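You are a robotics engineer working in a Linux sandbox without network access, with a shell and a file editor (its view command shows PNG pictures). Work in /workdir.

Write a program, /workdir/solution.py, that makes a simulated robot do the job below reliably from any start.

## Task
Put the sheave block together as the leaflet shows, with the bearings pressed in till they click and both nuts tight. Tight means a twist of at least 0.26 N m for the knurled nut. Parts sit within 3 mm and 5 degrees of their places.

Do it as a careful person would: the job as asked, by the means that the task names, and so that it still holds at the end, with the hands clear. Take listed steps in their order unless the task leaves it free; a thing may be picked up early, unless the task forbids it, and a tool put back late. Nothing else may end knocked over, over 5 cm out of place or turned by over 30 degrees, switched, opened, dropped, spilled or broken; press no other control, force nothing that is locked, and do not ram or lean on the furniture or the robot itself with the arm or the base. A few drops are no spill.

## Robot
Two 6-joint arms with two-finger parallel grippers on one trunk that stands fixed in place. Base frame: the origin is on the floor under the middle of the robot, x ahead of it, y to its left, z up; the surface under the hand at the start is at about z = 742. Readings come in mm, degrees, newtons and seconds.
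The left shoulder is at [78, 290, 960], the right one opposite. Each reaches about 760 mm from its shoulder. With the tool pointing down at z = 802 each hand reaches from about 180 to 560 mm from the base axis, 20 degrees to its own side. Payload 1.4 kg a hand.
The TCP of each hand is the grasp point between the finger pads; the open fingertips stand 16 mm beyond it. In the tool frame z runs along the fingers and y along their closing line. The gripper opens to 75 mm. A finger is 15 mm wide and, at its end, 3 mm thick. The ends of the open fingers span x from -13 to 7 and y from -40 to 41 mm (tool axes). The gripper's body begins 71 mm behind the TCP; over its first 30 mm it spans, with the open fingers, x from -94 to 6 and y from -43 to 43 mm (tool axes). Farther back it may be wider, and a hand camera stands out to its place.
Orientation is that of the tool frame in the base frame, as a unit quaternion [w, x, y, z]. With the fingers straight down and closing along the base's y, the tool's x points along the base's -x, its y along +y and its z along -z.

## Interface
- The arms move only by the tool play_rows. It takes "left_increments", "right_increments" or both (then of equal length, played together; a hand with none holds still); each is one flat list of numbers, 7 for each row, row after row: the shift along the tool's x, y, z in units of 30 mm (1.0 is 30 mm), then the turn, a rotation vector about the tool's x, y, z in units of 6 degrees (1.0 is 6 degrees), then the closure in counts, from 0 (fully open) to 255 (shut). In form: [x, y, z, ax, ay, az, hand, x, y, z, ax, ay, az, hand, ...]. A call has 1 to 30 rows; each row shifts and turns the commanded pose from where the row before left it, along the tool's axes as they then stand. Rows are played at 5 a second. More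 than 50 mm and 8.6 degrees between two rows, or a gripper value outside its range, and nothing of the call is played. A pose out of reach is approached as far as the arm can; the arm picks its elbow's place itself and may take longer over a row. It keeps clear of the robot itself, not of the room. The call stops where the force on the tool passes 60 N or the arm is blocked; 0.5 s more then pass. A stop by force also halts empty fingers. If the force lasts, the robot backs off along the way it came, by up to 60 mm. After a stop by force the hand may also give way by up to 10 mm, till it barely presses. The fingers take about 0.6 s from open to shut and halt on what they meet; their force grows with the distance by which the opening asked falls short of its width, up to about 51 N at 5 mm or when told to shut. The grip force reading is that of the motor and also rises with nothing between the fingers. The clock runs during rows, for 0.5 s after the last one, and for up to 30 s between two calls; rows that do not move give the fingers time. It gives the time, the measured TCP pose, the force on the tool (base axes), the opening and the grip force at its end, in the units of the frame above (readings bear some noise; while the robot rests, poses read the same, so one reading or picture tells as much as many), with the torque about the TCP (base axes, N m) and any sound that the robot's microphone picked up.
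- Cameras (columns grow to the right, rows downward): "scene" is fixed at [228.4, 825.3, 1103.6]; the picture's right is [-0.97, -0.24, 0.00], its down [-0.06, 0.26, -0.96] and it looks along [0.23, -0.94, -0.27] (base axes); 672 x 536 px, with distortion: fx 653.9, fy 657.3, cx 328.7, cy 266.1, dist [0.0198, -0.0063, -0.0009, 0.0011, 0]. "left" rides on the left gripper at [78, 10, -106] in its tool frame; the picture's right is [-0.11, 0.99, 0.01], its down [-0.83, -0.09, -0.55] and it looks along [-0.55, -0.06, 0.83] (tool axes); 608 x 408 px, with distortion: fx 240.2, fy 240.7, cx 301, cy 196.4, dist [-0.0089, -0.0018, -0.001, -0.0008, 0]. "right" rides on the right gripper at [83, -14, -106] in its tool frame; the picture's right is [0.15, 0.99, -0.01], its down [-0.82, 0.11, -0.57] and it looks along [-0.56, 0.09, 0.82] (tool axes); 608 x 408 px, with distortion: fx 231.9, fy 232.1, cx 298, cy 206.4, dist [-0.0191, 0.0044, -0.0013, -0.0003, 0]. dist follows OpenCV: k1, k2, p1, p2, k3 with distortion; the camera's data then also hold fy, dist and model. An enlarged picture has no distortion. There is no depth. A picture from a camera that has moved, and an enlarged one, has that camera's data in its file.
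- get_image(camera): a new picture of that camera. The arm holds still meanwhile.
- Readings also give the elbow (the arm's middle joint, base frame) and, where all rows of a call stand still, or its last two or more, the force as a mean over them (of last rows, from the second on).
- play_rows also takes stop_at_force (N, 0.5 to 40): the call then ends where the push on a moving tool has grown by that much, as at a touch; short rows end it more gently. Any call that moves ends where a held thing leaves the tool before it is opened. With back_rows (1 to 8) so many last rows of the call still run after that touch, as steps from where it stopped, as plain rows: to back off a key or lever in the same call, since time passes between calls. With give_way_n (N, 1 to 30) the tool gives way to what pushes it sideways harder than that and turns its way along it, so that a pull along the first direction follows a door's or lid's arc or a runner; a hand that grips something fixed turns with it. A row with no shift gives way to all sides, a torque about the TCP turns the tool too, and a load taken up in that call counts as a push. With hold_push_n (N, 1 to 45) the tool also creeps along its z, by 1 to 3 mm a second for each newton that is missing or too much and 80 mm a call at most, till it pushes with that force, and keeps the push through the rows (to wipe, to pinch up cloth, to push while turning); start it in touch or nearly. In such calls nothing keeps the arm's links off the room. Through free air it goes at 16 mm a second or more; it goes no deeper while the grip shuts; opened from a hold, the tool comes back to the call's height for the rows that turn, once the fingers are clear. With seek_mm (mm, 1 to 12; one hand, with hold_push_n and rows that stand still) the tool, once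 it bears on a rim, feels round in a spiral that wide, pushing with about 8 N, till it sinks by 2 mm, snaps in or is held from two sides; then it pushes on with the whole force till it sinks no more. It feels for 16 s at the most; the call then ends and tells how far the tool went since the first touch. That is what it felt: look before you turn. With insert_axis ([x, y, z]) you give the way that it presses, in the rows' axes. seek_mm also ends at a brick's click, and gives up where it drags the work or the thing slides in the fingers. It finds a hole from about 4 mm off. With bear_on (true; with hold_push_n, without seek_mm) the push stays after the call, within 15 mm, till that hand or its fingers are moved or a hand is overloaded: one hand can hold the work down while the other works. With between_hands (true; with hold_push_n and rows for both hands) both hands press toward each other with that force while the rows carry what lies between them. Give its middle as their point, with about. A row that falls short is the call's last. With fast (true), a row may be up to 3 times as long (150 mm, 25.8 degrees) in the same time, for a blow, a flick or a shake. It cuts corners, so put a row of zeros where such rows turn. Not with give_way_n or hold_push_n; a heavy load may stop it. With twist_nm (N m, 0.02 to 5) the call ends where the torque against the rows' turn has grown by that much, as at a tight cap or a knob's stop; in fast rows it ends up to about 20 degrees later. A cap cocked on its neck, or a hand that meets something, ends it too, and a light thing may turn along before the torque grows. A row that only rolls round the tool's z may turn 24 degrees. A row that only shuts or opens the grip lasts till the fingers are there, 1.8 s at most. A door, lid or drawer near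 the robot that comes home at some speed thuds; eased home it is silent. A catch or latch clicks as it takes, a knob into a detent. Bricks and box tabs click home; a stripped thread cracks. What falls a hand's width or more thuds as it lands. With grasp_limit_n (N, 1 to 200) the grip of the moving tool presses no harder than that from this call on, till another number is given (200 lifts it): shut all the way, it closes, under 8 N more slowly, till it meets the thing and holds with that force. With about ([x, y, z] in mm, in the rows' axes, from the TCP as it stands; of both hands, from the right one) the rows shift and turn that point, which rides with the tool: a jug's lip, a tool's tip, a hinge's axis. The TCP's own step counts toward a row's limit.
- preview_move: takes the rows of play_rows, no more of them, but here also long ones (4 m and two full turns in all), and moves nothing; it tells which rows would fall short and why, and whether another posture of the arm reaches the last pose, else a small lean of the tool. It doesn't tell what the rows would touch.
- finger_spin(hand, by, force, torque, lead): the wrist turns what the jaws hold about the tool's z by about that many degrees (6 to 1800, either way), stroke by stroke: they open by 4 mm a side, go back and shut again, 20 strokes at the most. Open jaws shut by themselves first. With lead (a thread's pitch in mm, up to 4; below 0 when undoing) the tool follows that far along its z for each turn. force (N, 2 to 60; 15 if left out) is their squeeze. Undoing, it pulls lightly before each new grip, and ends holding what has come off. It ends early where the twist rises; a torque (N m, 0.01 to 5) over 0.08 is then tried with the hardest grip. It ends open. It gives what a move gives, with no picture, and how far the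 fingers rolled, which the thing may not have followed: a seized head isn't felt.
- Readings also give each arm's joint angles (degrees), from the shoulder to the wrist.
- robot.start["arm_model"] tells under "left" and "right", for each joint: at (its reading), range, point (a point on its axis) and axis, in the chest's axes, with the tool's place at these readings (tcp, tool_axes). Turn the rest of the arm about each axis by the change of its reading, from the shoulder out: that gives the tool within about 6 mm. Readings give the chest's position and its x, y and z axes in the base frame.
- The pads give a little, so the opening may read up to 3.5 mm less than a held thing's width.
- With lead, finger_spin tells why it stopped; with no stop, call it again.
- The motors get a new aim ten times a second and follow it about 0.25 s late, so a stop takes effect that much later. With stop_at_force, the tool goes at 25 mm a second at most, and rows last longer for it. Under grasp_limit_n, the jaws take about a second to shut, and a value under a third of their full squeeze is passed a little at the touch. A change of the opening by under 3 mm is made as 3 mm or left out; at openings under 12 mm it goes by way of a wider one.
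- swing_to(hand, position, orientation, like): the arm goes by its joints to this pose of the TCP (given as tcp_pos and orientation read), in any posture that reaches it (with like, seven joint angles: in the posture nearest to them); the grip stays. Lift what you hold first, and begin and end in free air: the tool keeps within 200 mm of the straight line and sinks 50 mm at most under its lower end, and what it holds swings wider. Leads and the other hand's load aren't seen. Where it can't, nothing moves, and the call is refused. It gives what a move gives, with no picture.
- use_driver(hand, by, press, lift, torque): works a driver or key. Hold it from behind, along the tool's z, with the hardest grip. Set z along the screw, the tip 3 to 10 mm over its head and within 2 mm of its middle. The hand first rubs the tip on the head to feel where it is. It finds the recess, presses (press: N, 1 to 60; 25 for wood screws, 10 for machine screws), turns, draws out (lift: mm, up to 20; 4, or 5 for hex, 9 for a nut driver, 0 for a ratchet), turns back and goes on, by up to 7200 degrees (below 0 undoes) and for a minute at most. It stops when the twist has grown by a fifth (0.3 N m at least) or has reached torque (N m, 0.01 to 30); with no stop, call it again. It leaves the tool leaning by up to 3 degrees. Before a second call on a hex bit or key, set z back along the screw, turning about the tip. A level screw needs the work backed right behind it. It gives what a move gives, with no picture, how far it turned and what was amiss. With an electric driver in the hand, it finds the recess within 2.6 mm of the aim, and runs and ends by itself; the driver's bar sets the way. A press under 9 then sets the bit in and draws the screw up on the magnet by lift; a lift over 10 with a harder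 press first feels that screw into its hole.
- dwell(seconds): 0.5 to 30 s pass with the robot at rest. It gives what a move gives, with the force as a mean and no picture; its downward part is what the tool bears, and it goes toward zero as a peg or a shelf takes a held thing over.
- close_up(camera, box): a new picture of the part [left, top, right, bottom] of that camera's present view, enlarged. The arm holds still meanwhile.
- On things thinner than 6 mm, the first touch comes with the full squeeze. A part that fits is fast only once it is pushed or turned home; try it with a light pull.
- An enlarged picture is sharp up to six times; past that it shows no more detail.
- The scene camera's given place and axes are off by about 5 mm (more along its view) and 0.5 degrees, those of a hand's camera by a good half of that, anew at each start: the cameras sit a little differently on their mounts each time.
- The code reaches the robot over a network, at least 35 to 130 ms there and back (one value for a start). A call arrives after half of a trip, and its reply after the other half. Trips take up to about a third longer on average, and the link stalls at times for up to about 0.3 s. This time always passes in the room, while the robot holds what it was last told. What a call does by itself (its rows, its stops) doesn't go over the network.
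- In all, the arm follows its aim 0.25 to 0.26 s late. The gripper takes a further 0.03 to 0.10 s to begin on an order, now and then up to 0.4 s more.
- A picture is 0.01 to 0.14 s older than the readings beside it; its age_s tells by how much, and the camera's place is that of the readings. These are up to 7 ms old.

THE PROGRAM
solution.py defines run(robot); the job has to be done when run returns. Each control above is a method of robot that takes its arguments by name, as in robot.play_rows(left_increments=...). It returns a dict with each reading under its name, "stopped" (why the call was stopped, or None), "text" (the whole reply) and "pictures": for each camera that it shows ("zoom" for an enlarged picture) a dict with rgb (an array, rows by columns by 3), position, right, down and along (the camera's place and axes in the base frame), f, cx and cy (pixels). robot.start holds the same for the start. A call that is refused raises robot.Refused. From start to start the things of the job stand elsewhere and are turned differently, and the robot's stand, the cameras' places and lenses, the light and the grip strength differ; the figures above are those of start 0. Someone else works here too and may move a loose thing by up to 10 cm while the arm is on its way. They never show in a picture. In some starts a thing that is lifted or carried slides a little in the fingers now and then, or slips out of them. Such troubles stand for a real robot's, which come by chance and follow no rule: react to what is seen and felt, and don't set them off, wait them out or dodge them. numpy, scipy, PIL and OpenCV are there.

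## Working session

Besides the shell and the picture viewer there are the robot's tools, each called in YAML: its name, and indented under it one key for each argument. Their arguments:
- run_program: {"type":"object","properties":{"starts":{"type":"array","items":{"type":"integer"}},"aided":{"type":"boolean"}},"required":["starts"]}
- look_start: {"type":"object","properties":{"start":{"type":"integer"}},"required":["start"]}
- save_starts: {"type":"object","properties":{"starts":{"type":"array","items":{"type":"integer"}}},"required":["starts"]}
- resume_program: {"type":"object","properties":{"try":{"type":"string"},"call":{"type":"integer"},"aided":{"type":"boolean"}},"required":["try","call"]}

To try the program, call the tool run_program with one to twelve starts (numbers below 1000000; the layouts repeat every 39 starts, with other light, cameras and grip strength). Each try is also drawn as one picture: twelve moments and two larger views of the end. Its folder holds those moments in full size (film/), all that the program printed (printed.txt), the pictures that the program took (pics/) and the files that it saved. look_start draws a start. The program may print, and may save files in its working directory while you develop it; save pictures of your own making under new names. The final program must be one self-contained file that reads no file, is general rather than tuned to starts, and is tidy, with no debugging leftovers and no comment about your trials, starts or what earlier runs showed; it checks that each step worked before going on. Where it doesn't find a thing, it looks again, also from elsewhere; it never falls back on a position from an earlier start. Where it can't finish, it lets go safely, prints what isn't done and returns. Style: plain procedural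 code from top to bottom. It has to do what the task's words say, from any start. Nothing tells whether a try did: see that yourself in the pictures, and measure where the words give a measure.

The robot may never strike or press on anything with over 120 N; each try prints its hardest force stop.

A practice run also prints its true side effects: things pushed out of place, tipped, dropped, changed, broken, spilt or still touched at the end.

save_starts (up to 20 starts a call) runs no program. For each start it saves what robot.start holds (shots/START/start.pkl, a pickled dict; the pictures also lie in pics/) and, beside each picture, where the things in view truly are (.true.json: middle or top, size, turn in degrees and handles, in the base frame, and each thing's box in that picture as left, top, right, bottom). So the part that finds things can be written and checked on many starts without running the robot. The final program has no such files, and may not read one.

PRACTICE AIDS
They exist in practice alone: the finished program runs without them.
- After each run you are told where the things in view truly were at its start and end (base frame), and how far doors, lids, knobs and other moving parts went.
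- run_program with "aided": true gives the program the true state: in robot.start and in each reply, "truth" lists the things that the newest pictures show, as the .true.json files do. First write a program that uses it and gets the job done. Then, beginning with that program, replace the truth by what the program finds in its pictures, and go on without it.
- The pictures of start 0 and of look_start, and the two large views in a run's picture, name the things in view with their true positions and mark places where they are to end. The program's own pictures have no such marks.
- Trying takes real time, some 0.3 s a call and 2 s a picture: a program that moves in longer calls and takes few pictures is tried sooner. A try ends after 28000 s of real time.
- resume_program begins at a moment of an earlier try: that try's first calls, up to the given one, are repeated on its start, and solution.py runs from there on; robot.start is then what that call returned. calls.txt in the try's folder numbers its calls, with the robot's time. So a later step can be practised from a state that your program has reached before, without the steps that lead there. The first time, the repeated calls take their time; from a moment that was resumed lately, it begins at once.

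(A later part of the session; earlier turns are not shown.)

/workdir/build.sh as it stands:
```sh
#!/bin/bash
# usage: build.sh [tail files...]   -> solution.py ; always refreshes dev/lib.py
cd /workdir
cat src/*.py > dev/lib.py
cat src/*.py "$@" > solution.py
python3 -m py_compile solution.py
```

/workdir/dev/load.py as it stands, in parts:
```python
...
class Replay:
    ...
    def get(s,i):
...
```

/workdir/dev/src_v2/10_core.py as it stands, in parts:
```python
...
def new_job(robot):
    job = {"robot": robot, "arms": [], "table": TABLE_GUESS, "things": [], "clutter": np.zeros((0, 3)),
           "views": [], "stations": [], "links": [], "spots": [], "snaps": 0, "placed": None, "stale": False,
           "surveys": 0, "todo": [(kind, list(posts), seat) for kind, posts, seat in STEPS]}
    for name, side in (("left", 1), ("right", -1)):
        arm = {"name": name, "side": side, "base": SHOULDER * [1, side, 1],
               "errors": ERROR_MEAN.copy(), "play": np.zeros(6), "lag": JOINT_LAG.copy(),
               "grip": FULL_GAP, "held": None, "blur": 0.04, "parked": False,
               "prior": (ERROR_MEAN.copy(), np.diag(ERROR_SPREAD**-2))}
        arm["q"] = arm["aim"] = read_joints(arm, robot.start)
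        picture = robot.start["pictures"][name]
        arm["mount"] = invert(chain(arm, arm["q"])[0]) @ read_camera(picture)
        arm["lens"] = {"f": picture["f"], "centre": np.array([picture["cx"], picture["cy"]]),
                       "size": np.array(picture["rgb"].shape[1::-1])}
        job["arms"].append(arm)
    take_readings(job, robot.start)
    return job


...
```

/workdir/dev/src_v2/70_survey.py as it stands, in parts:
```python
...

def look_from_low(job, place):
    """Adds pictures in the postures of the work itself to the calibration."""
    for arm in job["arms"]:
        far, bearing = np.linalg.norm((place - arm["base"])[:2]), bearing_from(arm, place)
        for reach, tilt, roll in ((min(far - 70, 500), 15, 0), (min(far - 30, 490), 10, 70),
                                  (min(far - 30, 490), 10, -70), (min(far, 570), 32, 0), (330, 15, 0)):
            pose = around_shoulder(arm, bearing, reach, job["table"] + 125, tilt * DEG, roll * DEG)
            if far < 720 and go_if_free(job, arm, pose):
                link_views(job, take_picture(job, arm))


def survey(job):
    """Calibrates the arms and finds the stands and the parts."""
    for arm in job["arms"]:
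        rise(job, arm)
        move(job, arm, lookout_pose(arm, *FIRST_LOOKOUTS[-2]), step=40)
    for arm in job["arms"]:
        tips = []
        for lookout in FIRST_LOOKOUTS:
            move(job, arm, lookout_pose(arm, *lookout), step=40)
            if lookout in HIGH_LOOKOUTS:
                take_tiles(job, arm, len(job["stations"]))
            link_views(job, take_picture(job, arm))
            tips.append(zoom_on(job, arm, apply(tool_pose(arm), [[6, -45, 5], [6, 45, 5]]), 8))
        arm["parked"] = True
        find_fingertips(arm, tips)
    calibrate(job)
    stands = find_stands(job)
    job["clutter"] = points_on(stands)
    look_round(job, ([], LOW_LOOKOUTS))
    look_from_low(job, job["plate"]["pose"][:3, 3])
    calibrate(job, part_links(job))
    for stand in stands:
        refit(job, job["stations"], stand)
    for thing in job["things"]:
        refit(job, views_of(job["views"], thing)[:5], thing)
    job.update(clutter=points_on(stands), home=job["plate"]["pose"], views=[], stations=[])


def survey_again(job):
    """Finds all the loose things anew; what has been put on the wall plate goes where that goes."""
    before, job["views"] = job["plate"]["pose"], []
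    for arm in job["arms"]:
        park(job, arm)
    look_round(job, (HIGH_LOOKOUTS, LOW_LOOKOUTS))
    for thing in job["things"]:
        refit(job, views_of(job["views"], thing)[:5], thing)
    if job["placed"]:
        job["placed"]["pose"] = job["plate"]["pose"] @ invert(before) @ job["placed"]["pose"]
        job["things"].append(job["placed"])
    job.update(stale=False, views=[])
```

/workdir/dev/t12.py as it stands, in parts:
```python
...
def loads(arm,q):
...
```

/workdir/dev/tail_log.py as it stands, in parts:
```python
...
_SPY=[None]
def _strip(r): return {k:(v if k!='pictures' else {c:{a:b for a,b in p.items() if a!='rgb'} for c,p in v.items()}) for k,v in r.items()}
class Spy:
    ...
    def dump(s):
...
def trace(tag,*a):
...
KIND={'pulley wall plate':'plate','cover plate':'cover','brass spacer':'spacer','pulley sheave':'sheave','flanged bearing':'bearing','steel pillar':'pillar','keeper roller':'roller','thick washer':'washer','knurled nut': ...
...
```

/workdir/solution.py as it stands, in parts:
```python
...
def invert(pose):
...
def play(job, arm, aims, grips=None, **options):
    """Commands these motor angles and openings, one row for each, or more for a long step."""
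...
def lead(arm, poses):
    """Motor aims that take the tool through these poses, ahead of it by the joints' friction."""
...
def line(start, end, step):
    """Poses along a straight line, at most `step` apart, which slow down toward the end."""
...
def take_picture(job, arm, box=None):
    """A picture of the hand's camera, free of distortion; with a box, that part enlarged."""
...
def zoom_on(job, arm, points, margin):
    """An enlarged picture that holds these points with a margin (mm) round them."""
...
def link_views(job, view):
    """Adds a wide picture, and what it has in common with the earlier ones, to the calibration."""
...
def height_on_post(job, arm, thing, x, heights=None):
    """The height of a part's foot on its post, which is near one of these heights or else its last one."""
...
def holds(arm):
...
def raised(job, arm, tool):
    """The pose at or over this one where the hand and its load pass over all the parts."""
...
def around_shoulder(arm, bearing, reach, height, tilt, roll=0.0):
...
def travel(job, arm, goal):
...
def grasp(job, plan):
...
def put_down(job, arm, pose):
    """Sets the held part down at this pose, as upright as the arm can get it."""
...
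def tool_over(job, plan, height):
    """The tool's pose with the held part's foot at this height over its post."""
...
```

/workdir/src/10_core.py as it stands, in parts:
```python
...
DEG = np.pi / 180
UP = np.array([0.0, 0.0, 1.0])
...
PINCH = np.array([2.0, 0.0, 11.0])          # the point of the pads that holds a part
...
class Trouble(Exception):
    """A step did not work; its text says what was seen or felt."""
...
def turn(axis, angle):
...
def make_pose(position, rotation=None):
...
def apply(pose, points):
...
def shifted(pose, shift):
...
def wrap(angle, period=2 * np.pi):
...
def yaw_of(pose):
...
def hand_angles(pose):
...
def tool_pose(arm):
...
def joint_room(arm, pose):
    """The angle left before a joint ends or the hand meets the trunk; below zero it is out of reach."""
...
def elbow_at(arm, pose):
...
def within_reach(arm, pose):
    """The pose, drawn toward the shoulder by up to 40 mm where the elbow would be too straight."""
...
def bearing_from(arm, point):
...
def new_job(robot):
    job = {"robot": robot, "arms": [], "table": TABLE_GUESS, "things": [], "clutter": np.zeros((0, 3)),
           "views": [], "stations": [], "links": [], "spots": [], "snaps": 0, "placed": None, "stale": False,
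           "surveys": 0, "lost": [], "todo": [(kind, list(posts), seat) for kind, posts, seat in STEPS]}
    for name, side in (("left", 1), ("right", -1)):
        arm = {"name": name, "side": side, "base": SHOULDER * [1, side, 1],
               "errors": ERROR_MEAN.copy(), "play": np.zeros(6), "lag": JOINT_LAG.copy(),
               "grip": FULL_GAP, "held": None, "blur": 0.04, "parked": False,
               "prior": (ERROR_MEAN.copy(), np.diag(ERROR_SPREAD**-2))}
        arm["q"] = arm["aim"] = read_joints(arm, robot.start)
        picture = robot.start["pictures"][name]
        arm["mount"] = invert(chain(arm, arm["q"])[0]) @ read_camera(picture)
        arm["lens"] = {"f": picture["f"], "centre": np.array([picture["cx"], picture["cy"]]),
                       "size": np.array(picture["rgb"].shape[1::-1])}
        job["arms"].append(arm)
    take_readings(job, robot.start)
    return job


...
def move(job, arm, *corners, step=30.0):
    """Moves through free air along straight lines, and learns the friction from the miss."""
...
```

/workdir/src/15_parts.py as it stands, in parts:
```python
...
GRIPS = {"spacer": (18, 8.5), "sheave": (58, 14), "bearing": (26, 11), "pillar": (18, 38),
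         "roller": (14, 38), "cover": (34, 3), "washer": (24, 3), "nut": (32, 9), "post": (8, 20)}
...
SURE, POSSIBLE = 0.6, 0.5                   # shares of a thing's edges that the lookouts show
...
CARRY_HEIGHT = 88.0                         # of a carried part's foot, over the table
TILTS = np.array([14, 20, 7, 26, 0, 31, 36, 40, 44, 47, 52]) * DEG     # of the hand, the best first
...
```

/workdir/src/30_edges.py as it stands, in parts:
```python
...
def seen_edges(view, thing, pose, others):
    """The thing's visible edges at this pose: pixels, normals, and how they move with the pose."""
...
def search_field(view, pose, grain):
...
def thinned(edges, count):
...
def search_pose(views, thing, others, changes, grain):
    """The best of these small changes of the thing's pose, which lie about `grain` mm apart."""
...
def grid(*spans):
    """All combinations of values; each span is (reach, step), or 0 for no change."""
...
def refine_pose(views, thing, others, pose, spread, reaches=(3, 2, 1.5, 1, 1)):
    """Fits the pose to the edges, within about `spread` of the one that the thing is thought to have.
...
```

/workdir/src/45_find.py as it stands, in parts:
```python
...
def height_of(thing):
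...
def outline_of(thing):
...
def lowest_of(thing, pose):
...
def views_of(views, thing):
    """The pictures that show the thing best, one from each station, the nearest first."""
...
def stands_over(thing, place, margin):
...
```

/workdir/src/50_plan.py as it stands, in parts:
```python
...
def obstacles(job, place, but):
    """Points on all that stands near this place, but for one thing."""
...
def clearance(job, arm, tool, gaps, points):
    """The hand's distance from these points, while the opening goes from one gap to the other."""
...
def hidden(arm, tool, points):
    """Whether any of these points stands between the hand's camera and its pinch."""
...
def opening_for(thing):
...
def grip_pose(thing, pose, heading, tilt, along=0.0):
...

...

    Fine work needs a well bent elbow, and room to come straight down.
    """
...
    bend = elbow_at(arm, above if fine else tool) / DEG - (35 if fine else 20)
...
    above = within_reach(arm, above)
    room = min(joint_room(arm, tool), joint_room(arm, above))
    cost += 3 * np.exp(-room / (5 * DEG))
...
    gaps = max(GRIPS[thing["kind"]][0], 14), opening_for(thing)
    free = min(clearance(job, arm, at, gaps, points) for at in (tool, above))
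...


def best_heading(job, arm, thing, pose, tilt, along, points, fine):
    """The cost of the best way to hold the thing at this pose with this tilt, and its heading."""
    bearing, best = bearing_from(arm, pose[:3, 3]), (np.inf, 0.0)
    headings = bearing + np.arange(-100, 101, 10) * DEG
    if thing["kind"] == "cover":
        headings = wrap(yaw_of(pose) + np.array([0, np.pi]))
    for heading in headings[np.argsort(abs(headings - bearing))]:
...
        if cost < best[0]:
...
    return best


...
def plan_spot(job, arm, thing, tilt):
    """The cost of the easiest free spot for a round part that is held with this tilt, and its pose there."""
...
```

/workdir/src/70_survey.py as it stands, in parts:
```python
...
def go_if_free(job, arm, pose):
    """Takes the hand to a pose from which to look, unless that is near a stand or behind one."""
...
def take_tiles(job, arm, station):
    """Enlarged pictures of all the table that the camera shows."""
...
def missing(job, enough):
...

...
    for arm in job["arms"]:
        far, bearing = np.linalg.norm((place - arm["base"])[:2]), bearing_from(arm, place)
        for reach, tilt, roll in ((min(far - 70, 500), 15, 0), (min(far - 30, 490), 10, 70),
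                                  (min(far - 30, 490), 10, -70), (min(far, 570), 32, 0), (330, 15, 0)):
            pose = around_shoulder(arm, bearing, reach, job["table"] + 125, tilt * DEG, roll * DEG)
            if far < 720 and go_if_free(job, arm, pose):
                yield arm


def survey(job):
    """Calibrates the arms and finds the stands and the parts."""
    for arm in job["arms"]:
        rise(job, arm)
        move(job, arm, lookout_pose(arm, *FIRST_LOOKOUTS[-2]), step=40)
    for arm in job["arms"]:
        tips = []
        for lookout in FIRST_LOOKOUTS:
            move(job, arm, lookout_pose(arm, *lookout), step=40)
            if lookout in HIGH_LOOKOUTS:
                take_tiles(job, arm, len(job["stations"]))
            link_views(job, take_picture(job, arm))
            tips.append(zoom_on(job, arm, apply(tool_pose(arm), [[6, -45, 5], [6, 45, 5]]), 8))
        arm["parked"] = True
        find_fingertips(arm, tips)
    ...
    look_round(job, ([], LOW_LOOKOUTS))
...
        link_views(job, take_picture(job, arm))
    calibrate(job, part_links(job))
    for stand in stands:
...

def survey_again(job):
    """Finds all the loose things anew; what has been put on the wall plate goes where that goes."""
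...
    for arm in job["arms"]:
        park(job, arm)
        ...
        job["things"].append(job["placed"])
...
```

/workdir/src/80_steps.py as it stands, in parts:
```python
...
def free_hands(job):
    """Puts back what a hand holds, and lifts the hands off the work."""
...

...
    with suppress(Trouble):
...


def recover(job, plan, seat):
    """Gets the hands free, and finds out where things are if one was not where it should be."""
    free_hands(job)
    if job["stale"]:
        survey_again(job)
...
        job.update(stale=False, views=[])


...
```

```bash
cd /workdir && grep -c "def edge_scores\|def plan_spot\|def lowest_of" src/30_edges.py src/50_plan.py src/45_find.py; ls src; cat > src/75_fallen.py <<'EOF'
# ---------------------------------------------------------------- parts that have fallen
def resting(thing, place, rotation):
    """The thing's pose when it is turned like this and rests with its middle over this place."""
    middle = rotation @ (height_of(thing) / 2 * UP)
    return make_pose(place - np.r_[middle[:2], lowest_of(thing, make_pose(0, rotation))], rotation)


def levels_near(job, place, margin):
    """The heights over the table of the flat tops near this place."""
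    levels = {0}
    for thing, key in product(job["things"], ("slabs", "drums")):
        for solid in thing["shape"].get(key, []):
            if (key == "slabs" or solid[2] > 14) and stands_over(dict(thing, shape={key: [solid]}), place, margin):
                levels.add(round(thing["pose"][2, 3] + solid[-1] - job["table"]))
    return levels


def leaning_rotations(kind):
    leans = np.arange(0, 181 if kind == "bearing" else 91, 18) * DEG     # the others are alike at both ends
    return [turn("z", yaw) @ turn("y", lean) for lean in leans
            for yaw in np.linspace(0, 2 * np.pi, 1 + int(20 * np.sin(lean)), endpoint=False)]


def without_known_edges(view, things):
    free = np.ones_like(view["free"])
    for thing in things:
        free[tuple(np.int32(seen_edges(view, thing, thing["pose"], things)[0] + 0.5).T[::-1])] = 0
    return dict(view, free=view["free"] * cv2.erode(free, np.ones((9, 9), np.uint8)))


def guess_fallen(job, views, thing):
    """The likeliest poses of a round part that has fallen near its last place, the best first."""
    shifts, guesses = grid((20, 2), (20, 2), 0), []
    for patch in grid((120, 40), (120, 40), 0) + (*thing["pose"][:2, 3], job["table"]):
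        for level in levels_near(job, patch, 20):
            near = views_of(views, {"pose": make_pose(patch + level * UP)})[:4]
            for view in near:
                if "field" not in view:
                    view["field"] = search_field(view, make_pose(patch), 2.5)
            for rotation in leaning_rotations(thing["kind"]):
                pose, scores = resting(thing, patch + level * UP, rotation), np.zeros(len(shifts))
                for view in near:
                    edges = thinned(seen_edges(dict(view, free=view["filled"]), thing, pose, []), 70)
                    changes = np.c_[shifts @ rotation, 0 * shifts]
                    scores += edge_scores(view["field"], edges, changes) / max(len(edges[0]), 30)
                guesses.append((scores.max(), shifted(pose, shifts[scores.argmax()])))
    return [pose for _, pose in sorted(guesses, key=lambda guess: -guess[0])]


def find_fallen(job, thing, known):
    """The best fit of a fallen part to the edges that the known things do not account for, and its share."""
    views, best = [without_known_edges(view, known) for view in job["views"]], (None, 0.0)
    for pose in guess_fallen(job, views, thing)[:40]:
        guess = dict(thing, pose=pose)
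        near = views_of(views, guess)[:6]
        guess["pose"] = refine_pose(near, guess, known, pose, [5, 5, 5, 0.2, 0.2, 1e-4], (8, 6, 4, 3, 2, 2))[0]
        shares = [refine_pose([view], guess, known, guess["pose"], [1] * 3 + [1e-4] * 3, (2, 1.5, 1))[1]
                  for view in near]
        if sum(sorted(shares)[-4:]) / 4 > best[1]:
            best = guess["pose"], sum(sorted(shares)[-4:]) / 4
    return best


def plan_stand_up(job, thing):
    """The best way to take a fallen part and to set it down on a free spot, as upright as may be."""
    floor, (width, _), height = lowest_of(thing, thing["pose"]), GRIPS[thing["kind"]], height_of(thing)
    points = obstacles(job, thing["pose"][:3, 3], thing)
    points, best = points[points[:, 2] > floor + 2], {"cost": np.inf}
    ends = [thing["pose"], thing["pose"] @ make_pose(height * UP, turn("x", np.pi))]
    for arm in job["arms"]:
        spots = [(*plan_spot(job, arm, thing, tilt), tilt) for tilt in ALL_TILTS]
        for pose, step in product(ends[:1] if thing["kind"] == "bearing" else ends, np.arange(0, 360, 15) * DEG):
            heading = wrap(np.arctan2(pose[1, 2], pose[0, 2]) + step)
            ahead, aside, up = turn("z", -heading) @ pose[:3, 2]
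            for tilt in ALL_TILTS if abs(aside) < 0.15 else []:
                lean = np.arctan2(ahead, up)
                cost, spot, last_tilt = min(((cost + ((tilt + lean - last) / np.arctan2(width, height) * 3) ** 2,
                                              spot, last) for cost, spot, last in spots), key=lambda way: way[0])
                cost += ((tilt - TILTS[0]) / (30 * DEG)) ** 2
                cost += grip_cost(job, arm, thing, grip_pose(thing, pose, heading, tilt), points, False,
                                  best["cost"] - cost)
                if cost < best["cost"]:
                    goal = resting(thing, spot[:3, 3], spot[:3, :3] @ turn("y", tilt + lean - last_tilt))
                    best = {"cost": cost, "arm": arm, "thing": thing, "pose": pose, "take": heading, "tilt": tilt,
                            "along": 0, "lean": lean, "floor": floor, "goal": goal}
    if best["cost"] == np.inf:
        raise Trouble(f"no hand can take the fallen {thing['kind']}")
    return best


def stand_up(job, thing):
    """Takes a fallen part from where it lies to a free spot on the table."""
    plan = plan_stand_up(job, thing)
    arm, thing["pose"], thing["rest"] = plan["arm"], plan["pose"], 0
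    trace("stand_up", arm["name"], plan["cost"], np.array([plan["take"], plan["tilt"], plan["lean"], np.arccos(plan["goal"][2, 2] - 1e-9)]) / DEG, plan["goal"][:3, 3])  #D
    arm["grip"] = opening_for(thing)
    travel(job, arm, raised(job, arm, grip_pose(thing, shifted(plan["pose"], 40 * UP), plan["take"], plan["tilt"])))
    shifts = grid((4, 0.5), (4, 0.5), 0) @ plan["pose"][:3, :3]
    view = zoom_on(job, arm, outline_of(thing), 8)
    thing["pose"] = search_pose([view], thing, job["things"], np.c_[shifts, 0 * shifts], 0.8)
    trace("fallen", job, view, dict(thing, pose=plan["pose"]), thing["pose"], 0.0)  #D
    grasp(job, plan)
    move(job, arm, raised(job, arm, tool_pose(arm)), step=10)
    if not holds(arm):
        raise Trouble(f"the {thing['kind']} has left the fingers")
    put_down(job, arm, plan["goal"])


def bring_back(job, thing):
    """Looks closely round the place where a round part was lost, and stands it up if it is there."""
    known = [other for other in job["things"] if other["kind"] != thing["kind"] or other["share"] > SURE]
    for arm in low_lookouts(job, thing["pose"][:3, 3]):
        take_tiles(job, arm, len(job["views"]))
    trace("DUMP", job, thing, known)  #D
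    pose, share = find_fallen(job, thing, known)
    trace("found", thing["kind"], share, None if pose is None else (apply(pose, height_of(thing) / 2 * UP) - job["table"] * UP, pose[:3, 2]))  #D
    if share > POSSIBLE:
        thing.update(pose=pose, share=1.0, failed=[])
        job["things"] = known + [thing]
        stand_up(job, thing)


EOF
cat > /tmp/e.py <<'EOF'
import re
def sub(f, old, new):
    s=open(f).read(); assert s.count(old)==1,(f,old,s.count(old)); open(f,'w').write(s.replace(old,new))
def func(f,name,text):
    s=open(f).read(); m=re.search(r'^def '+name+r'\(.*?(?=^\n\n)',s+'\n\n',re.S|re.M); open(f,'w').write(s[:m.start()]+text+s[m.end():])
func('src/50_plan.py','best_heading','''def grip_cost(job, arm, thing, tool, points, fine, limit):
    """How awkward it is to hold the thing with the tool at this pose; past `limit` it counts as endless.

    Fine work needs a well bent elbow, and room to come straight down.
    """
    foot = apply(tool, PINCH) - GRIPS[thing["kind"]][1] * UP
    above = shifted(tool, (job["table"] + CARRY_HEIGHT - foot[2]) * UP)
    bend = elbow_at(arm, above if fine else tool) / DEG - (35 if fine else 20)
    cost = 0.5 * abs(hand_angles(tool)[0] - bearing_from(arm, foot)) + 3 * np.exp(-bend / 13)
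    if bend < 0 or cost > limit:
        return np.inf
    above = within_reach(arm, above)
    room = min(joint_room(arm, tool), joint_room(arm, above))
    cost += 3 * np.exp(-room / (5 * DEG))
    if room < 0 or cost > limit:
        return np.inf
    gaps = max(GRIPS[thing["kind"]][0], 14), opening_for(thing)
    free = min(clearance(job, arm, at, gaps, points) for at in (tool, above))
    return cost + 10 * np.exp(-free / 3) + 4 * (not fine and hidden(arm, tool, points)) if free > 1 else np.inf


def best_heading(job, arm, thing, pose, tilt, along, points, fine):
    """The cost of the best way to hold the thing at this pose with this tilt, and its heading."""
    bearing, best = bearing_from(arm, pose[:3, 3]), (np.inf, 0.0)
    headings = bearing + np.arange(-100, 101, 10) * DEG
    if thing["kind"] == "cover":
        headings = wrap(yaw_of(pose) + np.array([0, np.pi]))
    for heading in headings[np.argsort(abs(headings - bearing))]:
        cost = sum(3 * np.exp(-abs(heading - failed) / (25 * DEG)) for failed in thing.get("failed", []))
        cost += grip_cost(job, arm, thing, grip_pose(thing, pose, heading, tilt, along), points, fine, best[0] - cost)
        if cost < best[0]:
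            best = cost, heading
    return best
''')
sub('src/15_parts.py','''# of the hand, the best first
''','''# of the hand, the best first
ALL_TILTS = np.arange(-46, 51, 6) * DEG     # for standing up a part that has fallen
''')
func('src/70_survey.py','look_from_low','''def low_lookouts(job, place):
    """Takes the hands to low poses round this place, one by one, and yields the arm at each."""
    for arm in job["arms"]:
        far, bearing = np.linalg.norm((place - arm["base"])[:2]), bearing_from(arm, place)
        for reach, tilt, roll in ((min(far - 70, 500), 15, 0), (min(far - 30, 490), 10, 70),
                                  (min(far - 30, 490), 10, -70), (min(far, 570), 32, 0), (330, 15, 0)):
            pose = around_shoulder(arm, bearing, reach, job["table"] + 125, tilt * DEG, roll * DEG)
            if far < 720 and go_if_free(job, arm, pose):
                yield arm
''')
sub('src/70_survey.py','''    look_from_low(job, job["plate"]["pose"][:3, 3])
''','''    for arm in low_lookouts(job, job["plate"]["pose"][:3, 3]):     # the postures of the work itself
        link_views(job, take_picture(job, arm))
''')
sub('src/70_survey.py','''    before, job["views"] = job["plate"]["pose"], []
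''','''    before, known, job["views"] = job["plate"]["pose"], job["things"][1:] + job["lost"], []
''')
sub('src/70_survey.py','''    job.update(stale=False, views=[])
''','''    job["lost"] = [thing for thing in known if thing["kind"] in missing(job, SURE) and not any(
        other["kind"] == thing["kind"] and np.linalg.norm((other["pose"] - thing["pose"])[:3, 3]) < 6
        for other in job["things"])]
''')
sub('src/10_core.py','''"surveys": 0, "todo":''','''"surveys": 0, "lost": [], "todo":''')
func('src/80_steps.py','recover','''def look_on_post(job, plan, seat):
    """Tells whether a part that was lost is on its post after all."""
    arm, (x, _, top) = plan["arm"], plan["post"]
    thing = dict(plan["thing"], pose=job["plate"]["pose"] @ make_pose((x, 0, seat)))
    travel(job, arm, raised(job, arm, grip_pose(thing, thing["pose"], plan["put"], plan["tilt"])))
    with suppress(Trouble):
        height_on_post(job, arm, thing, x, np.arange(seat, top + 4, 7))
        plan["thing"]["pose"], job["placed"] = thing["pose"], plan["thing"]
        job["things"].append(plan["thing"])
    return job["placed"] is not None


def recover(job, plan, seat):
    """Gets the hands free, and finds out where things are if one was not where it should be."""
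    free_hands(job)
    if job["stale"]:
        survey_again(job)
        for thing in job["lost"]:
            on_post = plan and thing is plan["thing"] and look_on_post(job, plan, seat)
            if not on_post and "slabs" not in thing["shape"] and thing["kind"] in missing(job, SURE):
                bring_back(job, thing)
        job.update(stale=False, views=[])
''')
EOF
python3 /tmp/e.py && ./build.sh dev/tail_log.py && python3 -m py_compile solution.py; grep -n "^def \|^class " dev/load.py
```

```text
src/30_edges.py:1
src/50_plan.py:1
src/45_find.py:1
10_core.py
15_parts.py
20_pics.py
30_edges.py
40_calib.py
45_find.py
50_plan.py
55_look.py
60_hands.py
65_fasten.py
70_survey.py
80_steps.py
5:def rgb(p): return cv2.imread(p)[:,:,::-1].copy()
6:class Replay:
26:def load_views(run):
38:def survey(s):
42:def save(name,im): cv2.imwrite('/workdir/v/'+name+'.png',np.ascontiguousarray(im[:,:,::-1]) if im.ndim==3 else im)
43:def montage(name,ims,cols,scale=1):
51:def truth_things(R):
58:def overlay(view,thing,pose,others,z=2,crop=None):
68:def cal(s,fresh=False,tags=('high','low')):
96:def track(run,name='left'):
109:def fits(run,n0=0):
119:def high_survey(tag,fresh=False):
147:def layout(s):
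155:def layout_job(s):
161:def rgb_top(views,level,step=2.0,corner=(200,-600),size=(560,1400)):
171:def any_survey(tag):
179:def ck(tag,n=None):
181:def run_views(tag,upto=99999,kinds=('get_image',)):
194:def new_survey(tag,upto,first=0):
199:def resurvey(tag,c,first,upto):
```

```bash
cd /workdir && cat > dev/tail_drop.py <<'EOF'

# dev only: lets parts go on their way, to practise the recovery
ATTEMPTS=5
_thread_on,_fit_part,_trace=thread_on,fit_part,trace
_D=dict(n=-1,done=set(),rng=None)
DROP=lambda n,kind,par: kind!='cover' and (n+par)%2==0
def trace(tag,*a):
    if tag!='DUMP': return _trace(tag,*a)
    job,thing,known=a; s=_SPY[0]
    j={k:([] if k in('stations','links') else _strip(v) if k=='reply' else v) for k,v in job.items() if k not in('robot','maps')}
    j['views']=[{k:v for k,v in view.items() if k not in('rgb','free','filled')} for view in job['views']]
    first=job['views'][0]['n']-s.start.get('n0',0)
    truth={tuple(t['centre']):t for l in s.log[first:] for t in l[2].get('truth') or [] if KIND.get(t['name'])==thing['kind']}
    pickle.dump((j,thing,known,list(truth.values())),open(f'dump{s.n}.pkl','wb'))
    _trace('DUMP',thing['kind'],thing['pose'][:2,3],[(t['centre'][:2],np.array(t['foot_top_z'])-job['table']) for t in truth.values() if np.linalg.norm(t['centre'][:2]-thing['pose'][:2,3])<250])
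def thread_on(job,plan,floor):
    arm,thing=plan['arm'],plan['thing']
    if _D['rng'] is None: _D['rng']=np.random.default_rng(int(job['robot'].start['left_tcp_pos'][1]*10)); _D['par']=_D['rng'].integers(2)
    if _D['n'] in _D['done'] or not DROP(_D['n'],thing['kind'],_D['par']): return _thread_on(job,plan,floor)
    _D['done'].add(_D['n']); rng=_D['rng']
    aims=lead(arm,line(tool_pose(arm),raised(job,arm,tool_over(job,plan,85)),30))[0]
    k=max(0,len(aims)-int(rng.integers(3,9)))
    aims=aims[:k+2]; gap=min(GRIPS[thing['kind']][0]+8,75)
    play(job,arm,aims,([0]*k+[gap,gap])[:len(aims)])
    _trace('DROP',thing['kind'],apply(invert(job['plate']['pose']),thing['pose'][:3,3]))
    raise Trouble('test drop')
def fit_part(job,kind,posts,seat):
    _D['n']+=1
    try: return _fit_part(job,kind,posts,seat)
    except Trouble:
        _trace('GAVE UP',kind)
        if kind in('pillar','roller','washer','nut'): free_hands(job); job.update(stale=False,lost=[],placed=None); return posts[0]
        raise
def screw_down(*a): pass
import builtins
def print(*a,**k):
    if 'file' in k or not str(a[0]).startswith(('Attempt','While')): builtins.print(*a,**k)
EOF
python3 - <<'EOF'
f='/workdir/src/75_fallen.py'; s=open(f).read()
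old=s[s.index('        spots = [(*plan_spot'):s.index('    if best["cost"] == np.inf:')]
new='''        spots = [(*plan_spot(job, arm, thing, tilt), tilt) for tilt in ALL_TILTS]
        spots = [way for way in spots if way[0] < np.inf]
        for pose, step, tilt in product(ends, np.arange(0, 360, 15) * DEG, ALL_TILTS):
            heading = wrap(np.arctan2(pose[1, 2], pose[0, 2]) + step)
            ahead, aside, up = turn("z", -heading) @ pose[:3, 2]
            if abs(aside) > 0.15 or not spots:
                continue
            lean = np.arctan2(ahead, up)
            costs = [cost + ((tilt + lean - last_tilt) / safe_lean) ** 2 for cost, _, last_tilt in spots]
            _, spot, last_tilt = spots[np.argmin(costs)]
            tool, cost = grip_pose(thing, pose, heading, tilt), min(costs) + ((tilt - TILTS[0]) / (30 * DEG)) ** 2
            cost += grip_cost(job, arm, thing, tool, points, False, best["cost"] - cost)
            if cost < best["cost"]:
                goal = resting(thing, spot[:3, 3], spot[:3, :3] @ turn("y", tilt + lean - last_tilt))
                best = {"cost": cost, "arm": arm, "thing": thing, "pose": pose, "take": heading, "tilt": tilt,
                        "along": 0, "lean": lean, "floor": floor, "goal": goal}
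'''
s=s.replace(old,new)
old=s[s.index('    floor, (width, _)'):s.index('    for arm in job["arms"]:\n        spots')]
new='''    floor, points = lowest_of(thing, thing["pose"]), obstacles(job, thing["pose"][:3, 3], thing)
    points, best = points[points[:, 2] > floor + 2], {"cost": np.inf}
    safe_lean = np.arctan2(GRIPS[thing["kind"]][0], height_of(thing)) / 3      # a third of what topples it
    ends = [thing["pose"]]
    if thing["kind"] != "bearing":
        ends.append(thing["pose"] @ make_pose(height_of(thing) * UP, turn("x", np.pi)))
'''
s=s.replace(old,new); open(f,'w').write(s)
EOF
./build.sh dev/tail_log.py dev/tail_drop.py && python3 -m py_compile solution.py && sed -n 179,180p dev/load.py && cat > /tmp/t.py <<'EOF'
import sys,time; sys.path.insert(0,'dev'); sys.path.insert(0,'.')
import pickle
from solution import *
cks=pickle.load(open('runs/044_start302/cks.pkl','rb'))
for n in list(cks)[8:10]:
    job=pickle.loads(cks[n]); kind=job['todo'][0][0]; thing=[t for t in job['things'] if t['kind']==kind][0]
    for yaw in (0,50,100):
        thing['pose']=resting(thing,np.array([480,-250,job['table']]),turn('z',yaw*DEG)@turn('y',90*DEG))
        t=time.time(); p=plan_stand_up(job,thing); print(kind,yaw,p['arm']['name'],round(p['cost'],1),np.array([p['take'],p['tilt'],p['lean'],np.arccos(p['goal'][2,2])])/DEG,p['goal'][:3,3],round(time.time()-t,1))
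print(len(leaning_rotations('nut')),len(leaning_rotations('bearing')))
EOF
python3 /tmp/t.py
```

```text
def ck(tag,n=None):
    C=pickle.load(open('/workdir/runs/'+tag.replace('_','_start')+'/cks.pkl','rb')); return pickle.loads(C[n or min(C)])
pillar 0 right 2.3 [  0.  38. -90.   6.] [ 387.97 -271.21  736.87] 2.6
pillar 50 right 2.5 [ 50.  44. -90.   0.] [ 387.75 -268.87  735.93] 2.6
pillar 100 right 3.5 [-80.  38. -90.   6.] [ 387.97 -271.21  736.87] 2.6
roller 0 right 5.7 [  0.  32. -90.  12.] [ 388.19 -273.53  737.37] 3.0
roller 50 right 2.8 [ 50.  44. -90.   0.] [ 387.75 -268.87  735.93] 3.1
roller 100 right 3.9 [-80.  38. -90.   6.] [ 387.97 -271.21  736.65] 3.1
78 135
```

run_program:
  starts: [284,287,289,291]
  aided: true

```text
start 284: the program ran to its end; ended at 2268 s after 1961 calls; force stops 0; side effects: none; picture: runs/046_start284/film.png
truly, at the start (base frame, mm): pulley wall plate middle [500.0, 2.0, 779.0], turned -92.0 degrees; cover plate middle [398.0, -56.0, 757.0], turned -57.0 degrees; steel pillar middle [282.0, 244.0, 765.0], turned -176.0 degrees; brass spacer middle [376.0, 95.0, 748.0], turned 40.0 degrees; brass spacer middle [257.0, 111.0, 748.0], turned 59.0 degrees; pulley sheave middle [369.0, -353.0, 752.0], turned -69.0 degrees; keeper roller middle [386.0, 209.0, 765.0], turned 143.0 degrees; thick washer middle [463.0, 235.0, 760.0], turned -94.0 degrees; brass spacer middle [276.0, 197.0, 748.0], turned -126.0 degrees; brass spacer middle [415.0, -273.0, 748.0], turned 168.0 degrees; pulley sheave middle [518.0, -291.0, 752.0], turned 58.0 degrees; keeper roller middle [376.0, 163.0, 765.0], turned 29.0 degrees; thick washer middle [468.0, 179.0, 760.0], turned 91.0 degrees; flanged bearing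 middle [303.0, -350.0, 751.0], turned 45.0 degrees; knurled nut middle [304.0, 58.0, 750.0], turned -53.0 degrees; flanged bearing middle [318.0, 104.0, 751.0], turned -130.0 degrees
truly, at the end (base frame, mm): pulley wall plate middle [500.0, 2.0, 779.0], turned -92.0 degrees; cover plate middle [499.0, 3.0, 796.0], turned -92.0 degrees; steel pillar middle [500.0, 3.0, 771.0], turned 159.0 degrees; brass spacer middle [502.0, 56.0, 754.0], turned 35.0 degrees; brass spacer middle [498.0, -52.0, 789.0], turned 13.0 degrees; pulley sheave middle [502.0, 56.0, 768.0], turned 38.0 degrees; keeper roller middle [503.0, 96.0, 771.0], turned 134.0 degrees; thick washer middle [498.0, -51.0, 800.0], turned -50.0 degrees; brass spacer middle [498.0, -52.0, 754.0], turned -149.0 degrees; pulley sheave middle [498.0, -52.0, 768.0], turned 105.0 degrees; keeper roller middle [496.0, -92.0, 771.0], turned 96.0 degrees; thick washer middle [501.0, 57.0, 800.0], turned 109.0 degrees; flanged bearing middle [498.0, -52.0, 776.0], turned 25.0 degrees; knurled nut middle [498.0, -52.0, 816.0], turned -83.0 degrees; flanged bearing middle [502.0, 56.0, 776.0], turned -83.0 degrees; knurled nut middle [502.0, 56.0, 816.0], turned 173.0 degrees
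The sheave block is together: both bearings clicked and both nuts are tight.

start 287: the program ran to its end; ended at 1015 s after 1020 calls; force stops 0; side effects: tp low0 was dropped, not set down; picture: runs/046_start287/film.png
truly, at the start (base frame, mm): pulley wall plate middle [487.0, 38.0, 773.0], turned 84.0 degrees; cover plate middle [392.0, 16.0, 751.0], turned -79.0 degrees; steel pillar middle [423.0, 283.0, 760.0], turned 115.0 degrees; brass spacer middle [481.0, -296.0, 742.0], turned -46.0 degrees; brass spacer middle [515.0, 219.0, 742.0], turned -32.0 degrees; pulley sheave middle [519.0, -139.0, 746.0], turned -100.0 degrees; keeper roller middle [476.0, 335.0, 759.0], turned -55.0 degrees; thick washer middle [576.0, 364.0, 754.0], turned -90.0 degrees; brass spacer middle [418.0, 160.0, 742.0], turned -66.0 degrees; brass spacer middle [402.0, -248.0, 742.0], turned -11.0 degrees; pulley sheave middle [394.0, -157.0, 746.0], turned -165.0 degrees; keeper roller middle [477.0, 177.0, 759.0], turned 164.0 degrees; thick washer middle [569.0, 304.0, 754.0], turned -99.0 degrees; flanged bearing middle [322.0, 2.0, 745.0], turned -13.0 degrees; knurled nut middle [337.0, -140.0, 744.0], turned -115.0 degrees; flanged bearing middle [331.0, -89.0, 745.0], turned 88.0 degrees
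truly, at the end (base frame, mm): pulley wall plate middle [487.0, 38.0, 773.0], turned 84.0 degrees; cover plate middle [392.0, 16.0, 751.0], turned -79.0 degrees; steel pillar middle [423.0, 283.0, 760.0], turned 115.0 degrees; brass spacer middle [481.0, -151.0, 742.0], turned -21.0 degrees; brass spacer middle [515.0, 219.0, 742.0], turned -32.0 degrees; pulley sheave middle [481.0, -16.0, 762.0], turned -74.0 degrees; keeper roller middle [476.0, 335.0, 759.0], turned -55.0 degrees; thick washer middle [576.0, 364.0, 754.0], turned -90.0 degrees; brass spacer middle [493.0, 92.0, 748.0], turned -61.0 degrees; brass spacer middle [481.0, -16.0, 748.0], turned 13.0 degrees; pulley sheave middle [493.0, 93.0, 753.0], turned -1.0 degrees; keeper roller middle [477.0, 177.0, 759.0], turned 164.0 degrees; thick washer middle [569.0, 304.0, 754.0], turned -99.0 degrees; flanged bearing middle [322.0, 2.0, 745.0], turned -13.0 degrees; knurled nut middle [337.0, -140.0, 744.0], turned -115.0 degrees; flanged bearing middle [331.0, -89.0, 745.0], turned 88.0 degrees
Not finished, as a sheave could not be fitted in 5 attempts. Still to be fitted: 1 x sheave, 2 x bearing, 2 x spacer, 1 x pillar, 2 x roller, 1 x cover, 2 x washer, 2 x nut.

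start 289: the program ran to its end; ended at 1526 s after 1322 calls; force stops 0; side effects: none; picture: runs/046_start289/film.png
truly, at the start (base frame, mm): pulley wall plate middle [538.0, -49.0, 772.0], turned -88.0 degrees; cover plate middle [417.0, -43.0, 750.0], turned -115.0 degrees; steel pillar middle [426.0, 175.0, 759.0], turned 60.0 degrees; brass spacer middle [628.0, -359.0, 741.0], turned 167.0 degrees; brass spacer middle [411.0, 84.0, 741.0], turned 65.0 degrees; pulley sheave middle [422.0, -177.0, 745.0], turned 32.0 degrees; keeper roller middle [509.0, 284.0, 758.0], turned -108.0 degrees; thick washer middle [535.0, 213.0, 754.0], turned -79.0 degrees; brass spacer middle [501.0, 137.0, 741.0], turned 34.0 degrees; brass spacer middle [394.0, 276.0, 741.0], turned 7.0 degrees; pulley sheave middle [422.0, -313.0, 745.0], turned 159.0 degrees; keeper roller middle [487.0, 97.0, 758.0], turned -180.0 degrees; thick washer middle [551.0, 154.0, 754.0], turned -98.0 degrees; flanged bearing middle [496.0, -492.0, 744.0], turned -129.0 degrees; knurled nut middle [465.0, 205.0, 743.0], turned 47.0 degrees; flanged bearing middle [632.0, -260.0, 744.0], turned -1.0 degrees
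truly, at the end (base frame, mm): pulley wall plate middle [538.0, -50.0, 772.0], turned -88.0 degrees; cover plate middle [417.0, -43.0, 750.0], turned -115.0 degrees; steel pillar middle [426.0, 175.0, 759.0], turned 60.0 degrees; brass spacer middle [540.0, -104.0, 747.0], turned 31.0 degrees; pulley sheave middle [537.0, 4.0, 761.0], turned 78.0 degrees; keeper roller middle [509.0, 284.0, 758.0], turned -108.0 degrees; thick washer middle [535.0, 213.0, 754.0], turned -79.0 degrees; brass spacer middle [501.0, 137.0, 741.0], turned 34.0 degrees; brass spacer middle [394.0, 276.0, 741.0], turned 7.0 degrees; pulley sheave middle [539.0, -104.0, 761.0], turned -136.0 degrees; keeper roller middle [487.0, 97.0, 758.0], turned -180.0 degrees; thick washer middle [551.0, 154.0, 754.0], turned -98.0 degrees; flanged bearing middle [539.0, -104.0, 769.0], turned -86.0 degrees; knurled nut middle [465.0, 205.0, 743.0], turned 47.0 degrees; flanged bearing middle [418.0, -315.0, 748.0], turned -170.0 degrees; knurled nut middle [571.0, -380.0, 743.0], turned -48.0 degrees
Not finished, as a bearing could not be fitted in 5 attempts. Still to be fitted: 1 x bearing, 2 x spacer, 1 x pillar, 2 x roller, 1 x cover, 2 x washer, 2 x nut.

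start 291: the program ran to its end; ended at 2532 s after 2164 calls; force stops 0; side effects: none; picture: runs/046_start291/film.png
truly, at the start (base frame, mm): pulley wall plate middle [553.0, 27.0, 770.0], turned -68.0 degrees; cover plate middle [443.0, 33.0, 747.0], turned 105.0 degrees; steel pillar middle [458.0, 199.0, 756.0], turned 115.0 degrees; brass spacer middle [394.0, 155.0, 738.0], turned -66.0 degrees; brass spacer middle [514.0, -70.0, 738.0], turned -171.0 degrees; pulley sheave middle [581.0, -300.0, 742.0], turned -118.0 degrees; keeper roller middle [382.0, 257.0, 756.0], turned -88.0 degrees; thick washer middle [473.0, 362.0, 751.0], turned 116.0 degrees; brass spacer middle [502.0, -196.0, 738.0], turned 138.0 degrees; brass spacer middle [580.0, 149.0, 738.0], turned 153.0 degrees; pulley sheave middle [422.0, -189.0, 742.0], turned -23.0 degrees; keeper roller middle [638.0, 11.0, 756.0], turned -136.0 degrees; thick washer middle [483.0, 299.0, 751.0], turned -111.0 degrees; flanged bearing middle [439.0, -131.0, 741.0], turned 85.0 degrees; knurled nut middle [371.0, 195.0, 740.0], turned 142.0 degrees; flanged bearing middle [574.0, -216.0, 741.0], turned -106.0 degrees
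truly, at the end (base frame, mm): pulley wall plate middle [537.0, 26.0, 770.0], turned -60.0 degrees; cover plate middle [537.0, 27.0, 787.0], turned 120.0 degrees; steel pillar middle [537.0, 26.0, 762.0], turned 99.0 degrees; brass spacer middle [510.0, 73.0, 780.0], turned -10.0 degrees; brass spacer middle [563.0, -21.0, 744.0], turned -141.0 degrees; pulley sheave middle [510.0, 73.0, 758.0], turned -179.0 degrees; keeper roller middle [491.0, 108.0, 762.0], turned -104.0 degrees; thick washer middle [510.0, 73.0, 790.0], turned 121.0 degrees; pulley sheave middle [564.0, -21.0, 758.0], turned 7.0 degrees; keeper roller middle [583.0, -56.0, 762.0], turned -149.0 degrees; thick washer middle [564.0, -21.0, 790.0], turned -139.0 degrees; flanged bearing middle [510.0, 73.0, 767.0], turned 114.0 degrees; knurled nut middle [510.0, 73.0, 807.0], turned 133.0 degrees; knurled nut middle [563.0, -21.0, 807.0], turned -126.0 degrees; leaflet middle [468.0, 778.0, 866.0], turned 76.0 degrees
The sheave block is together: both bearings clicked and both nuts are tight.
```

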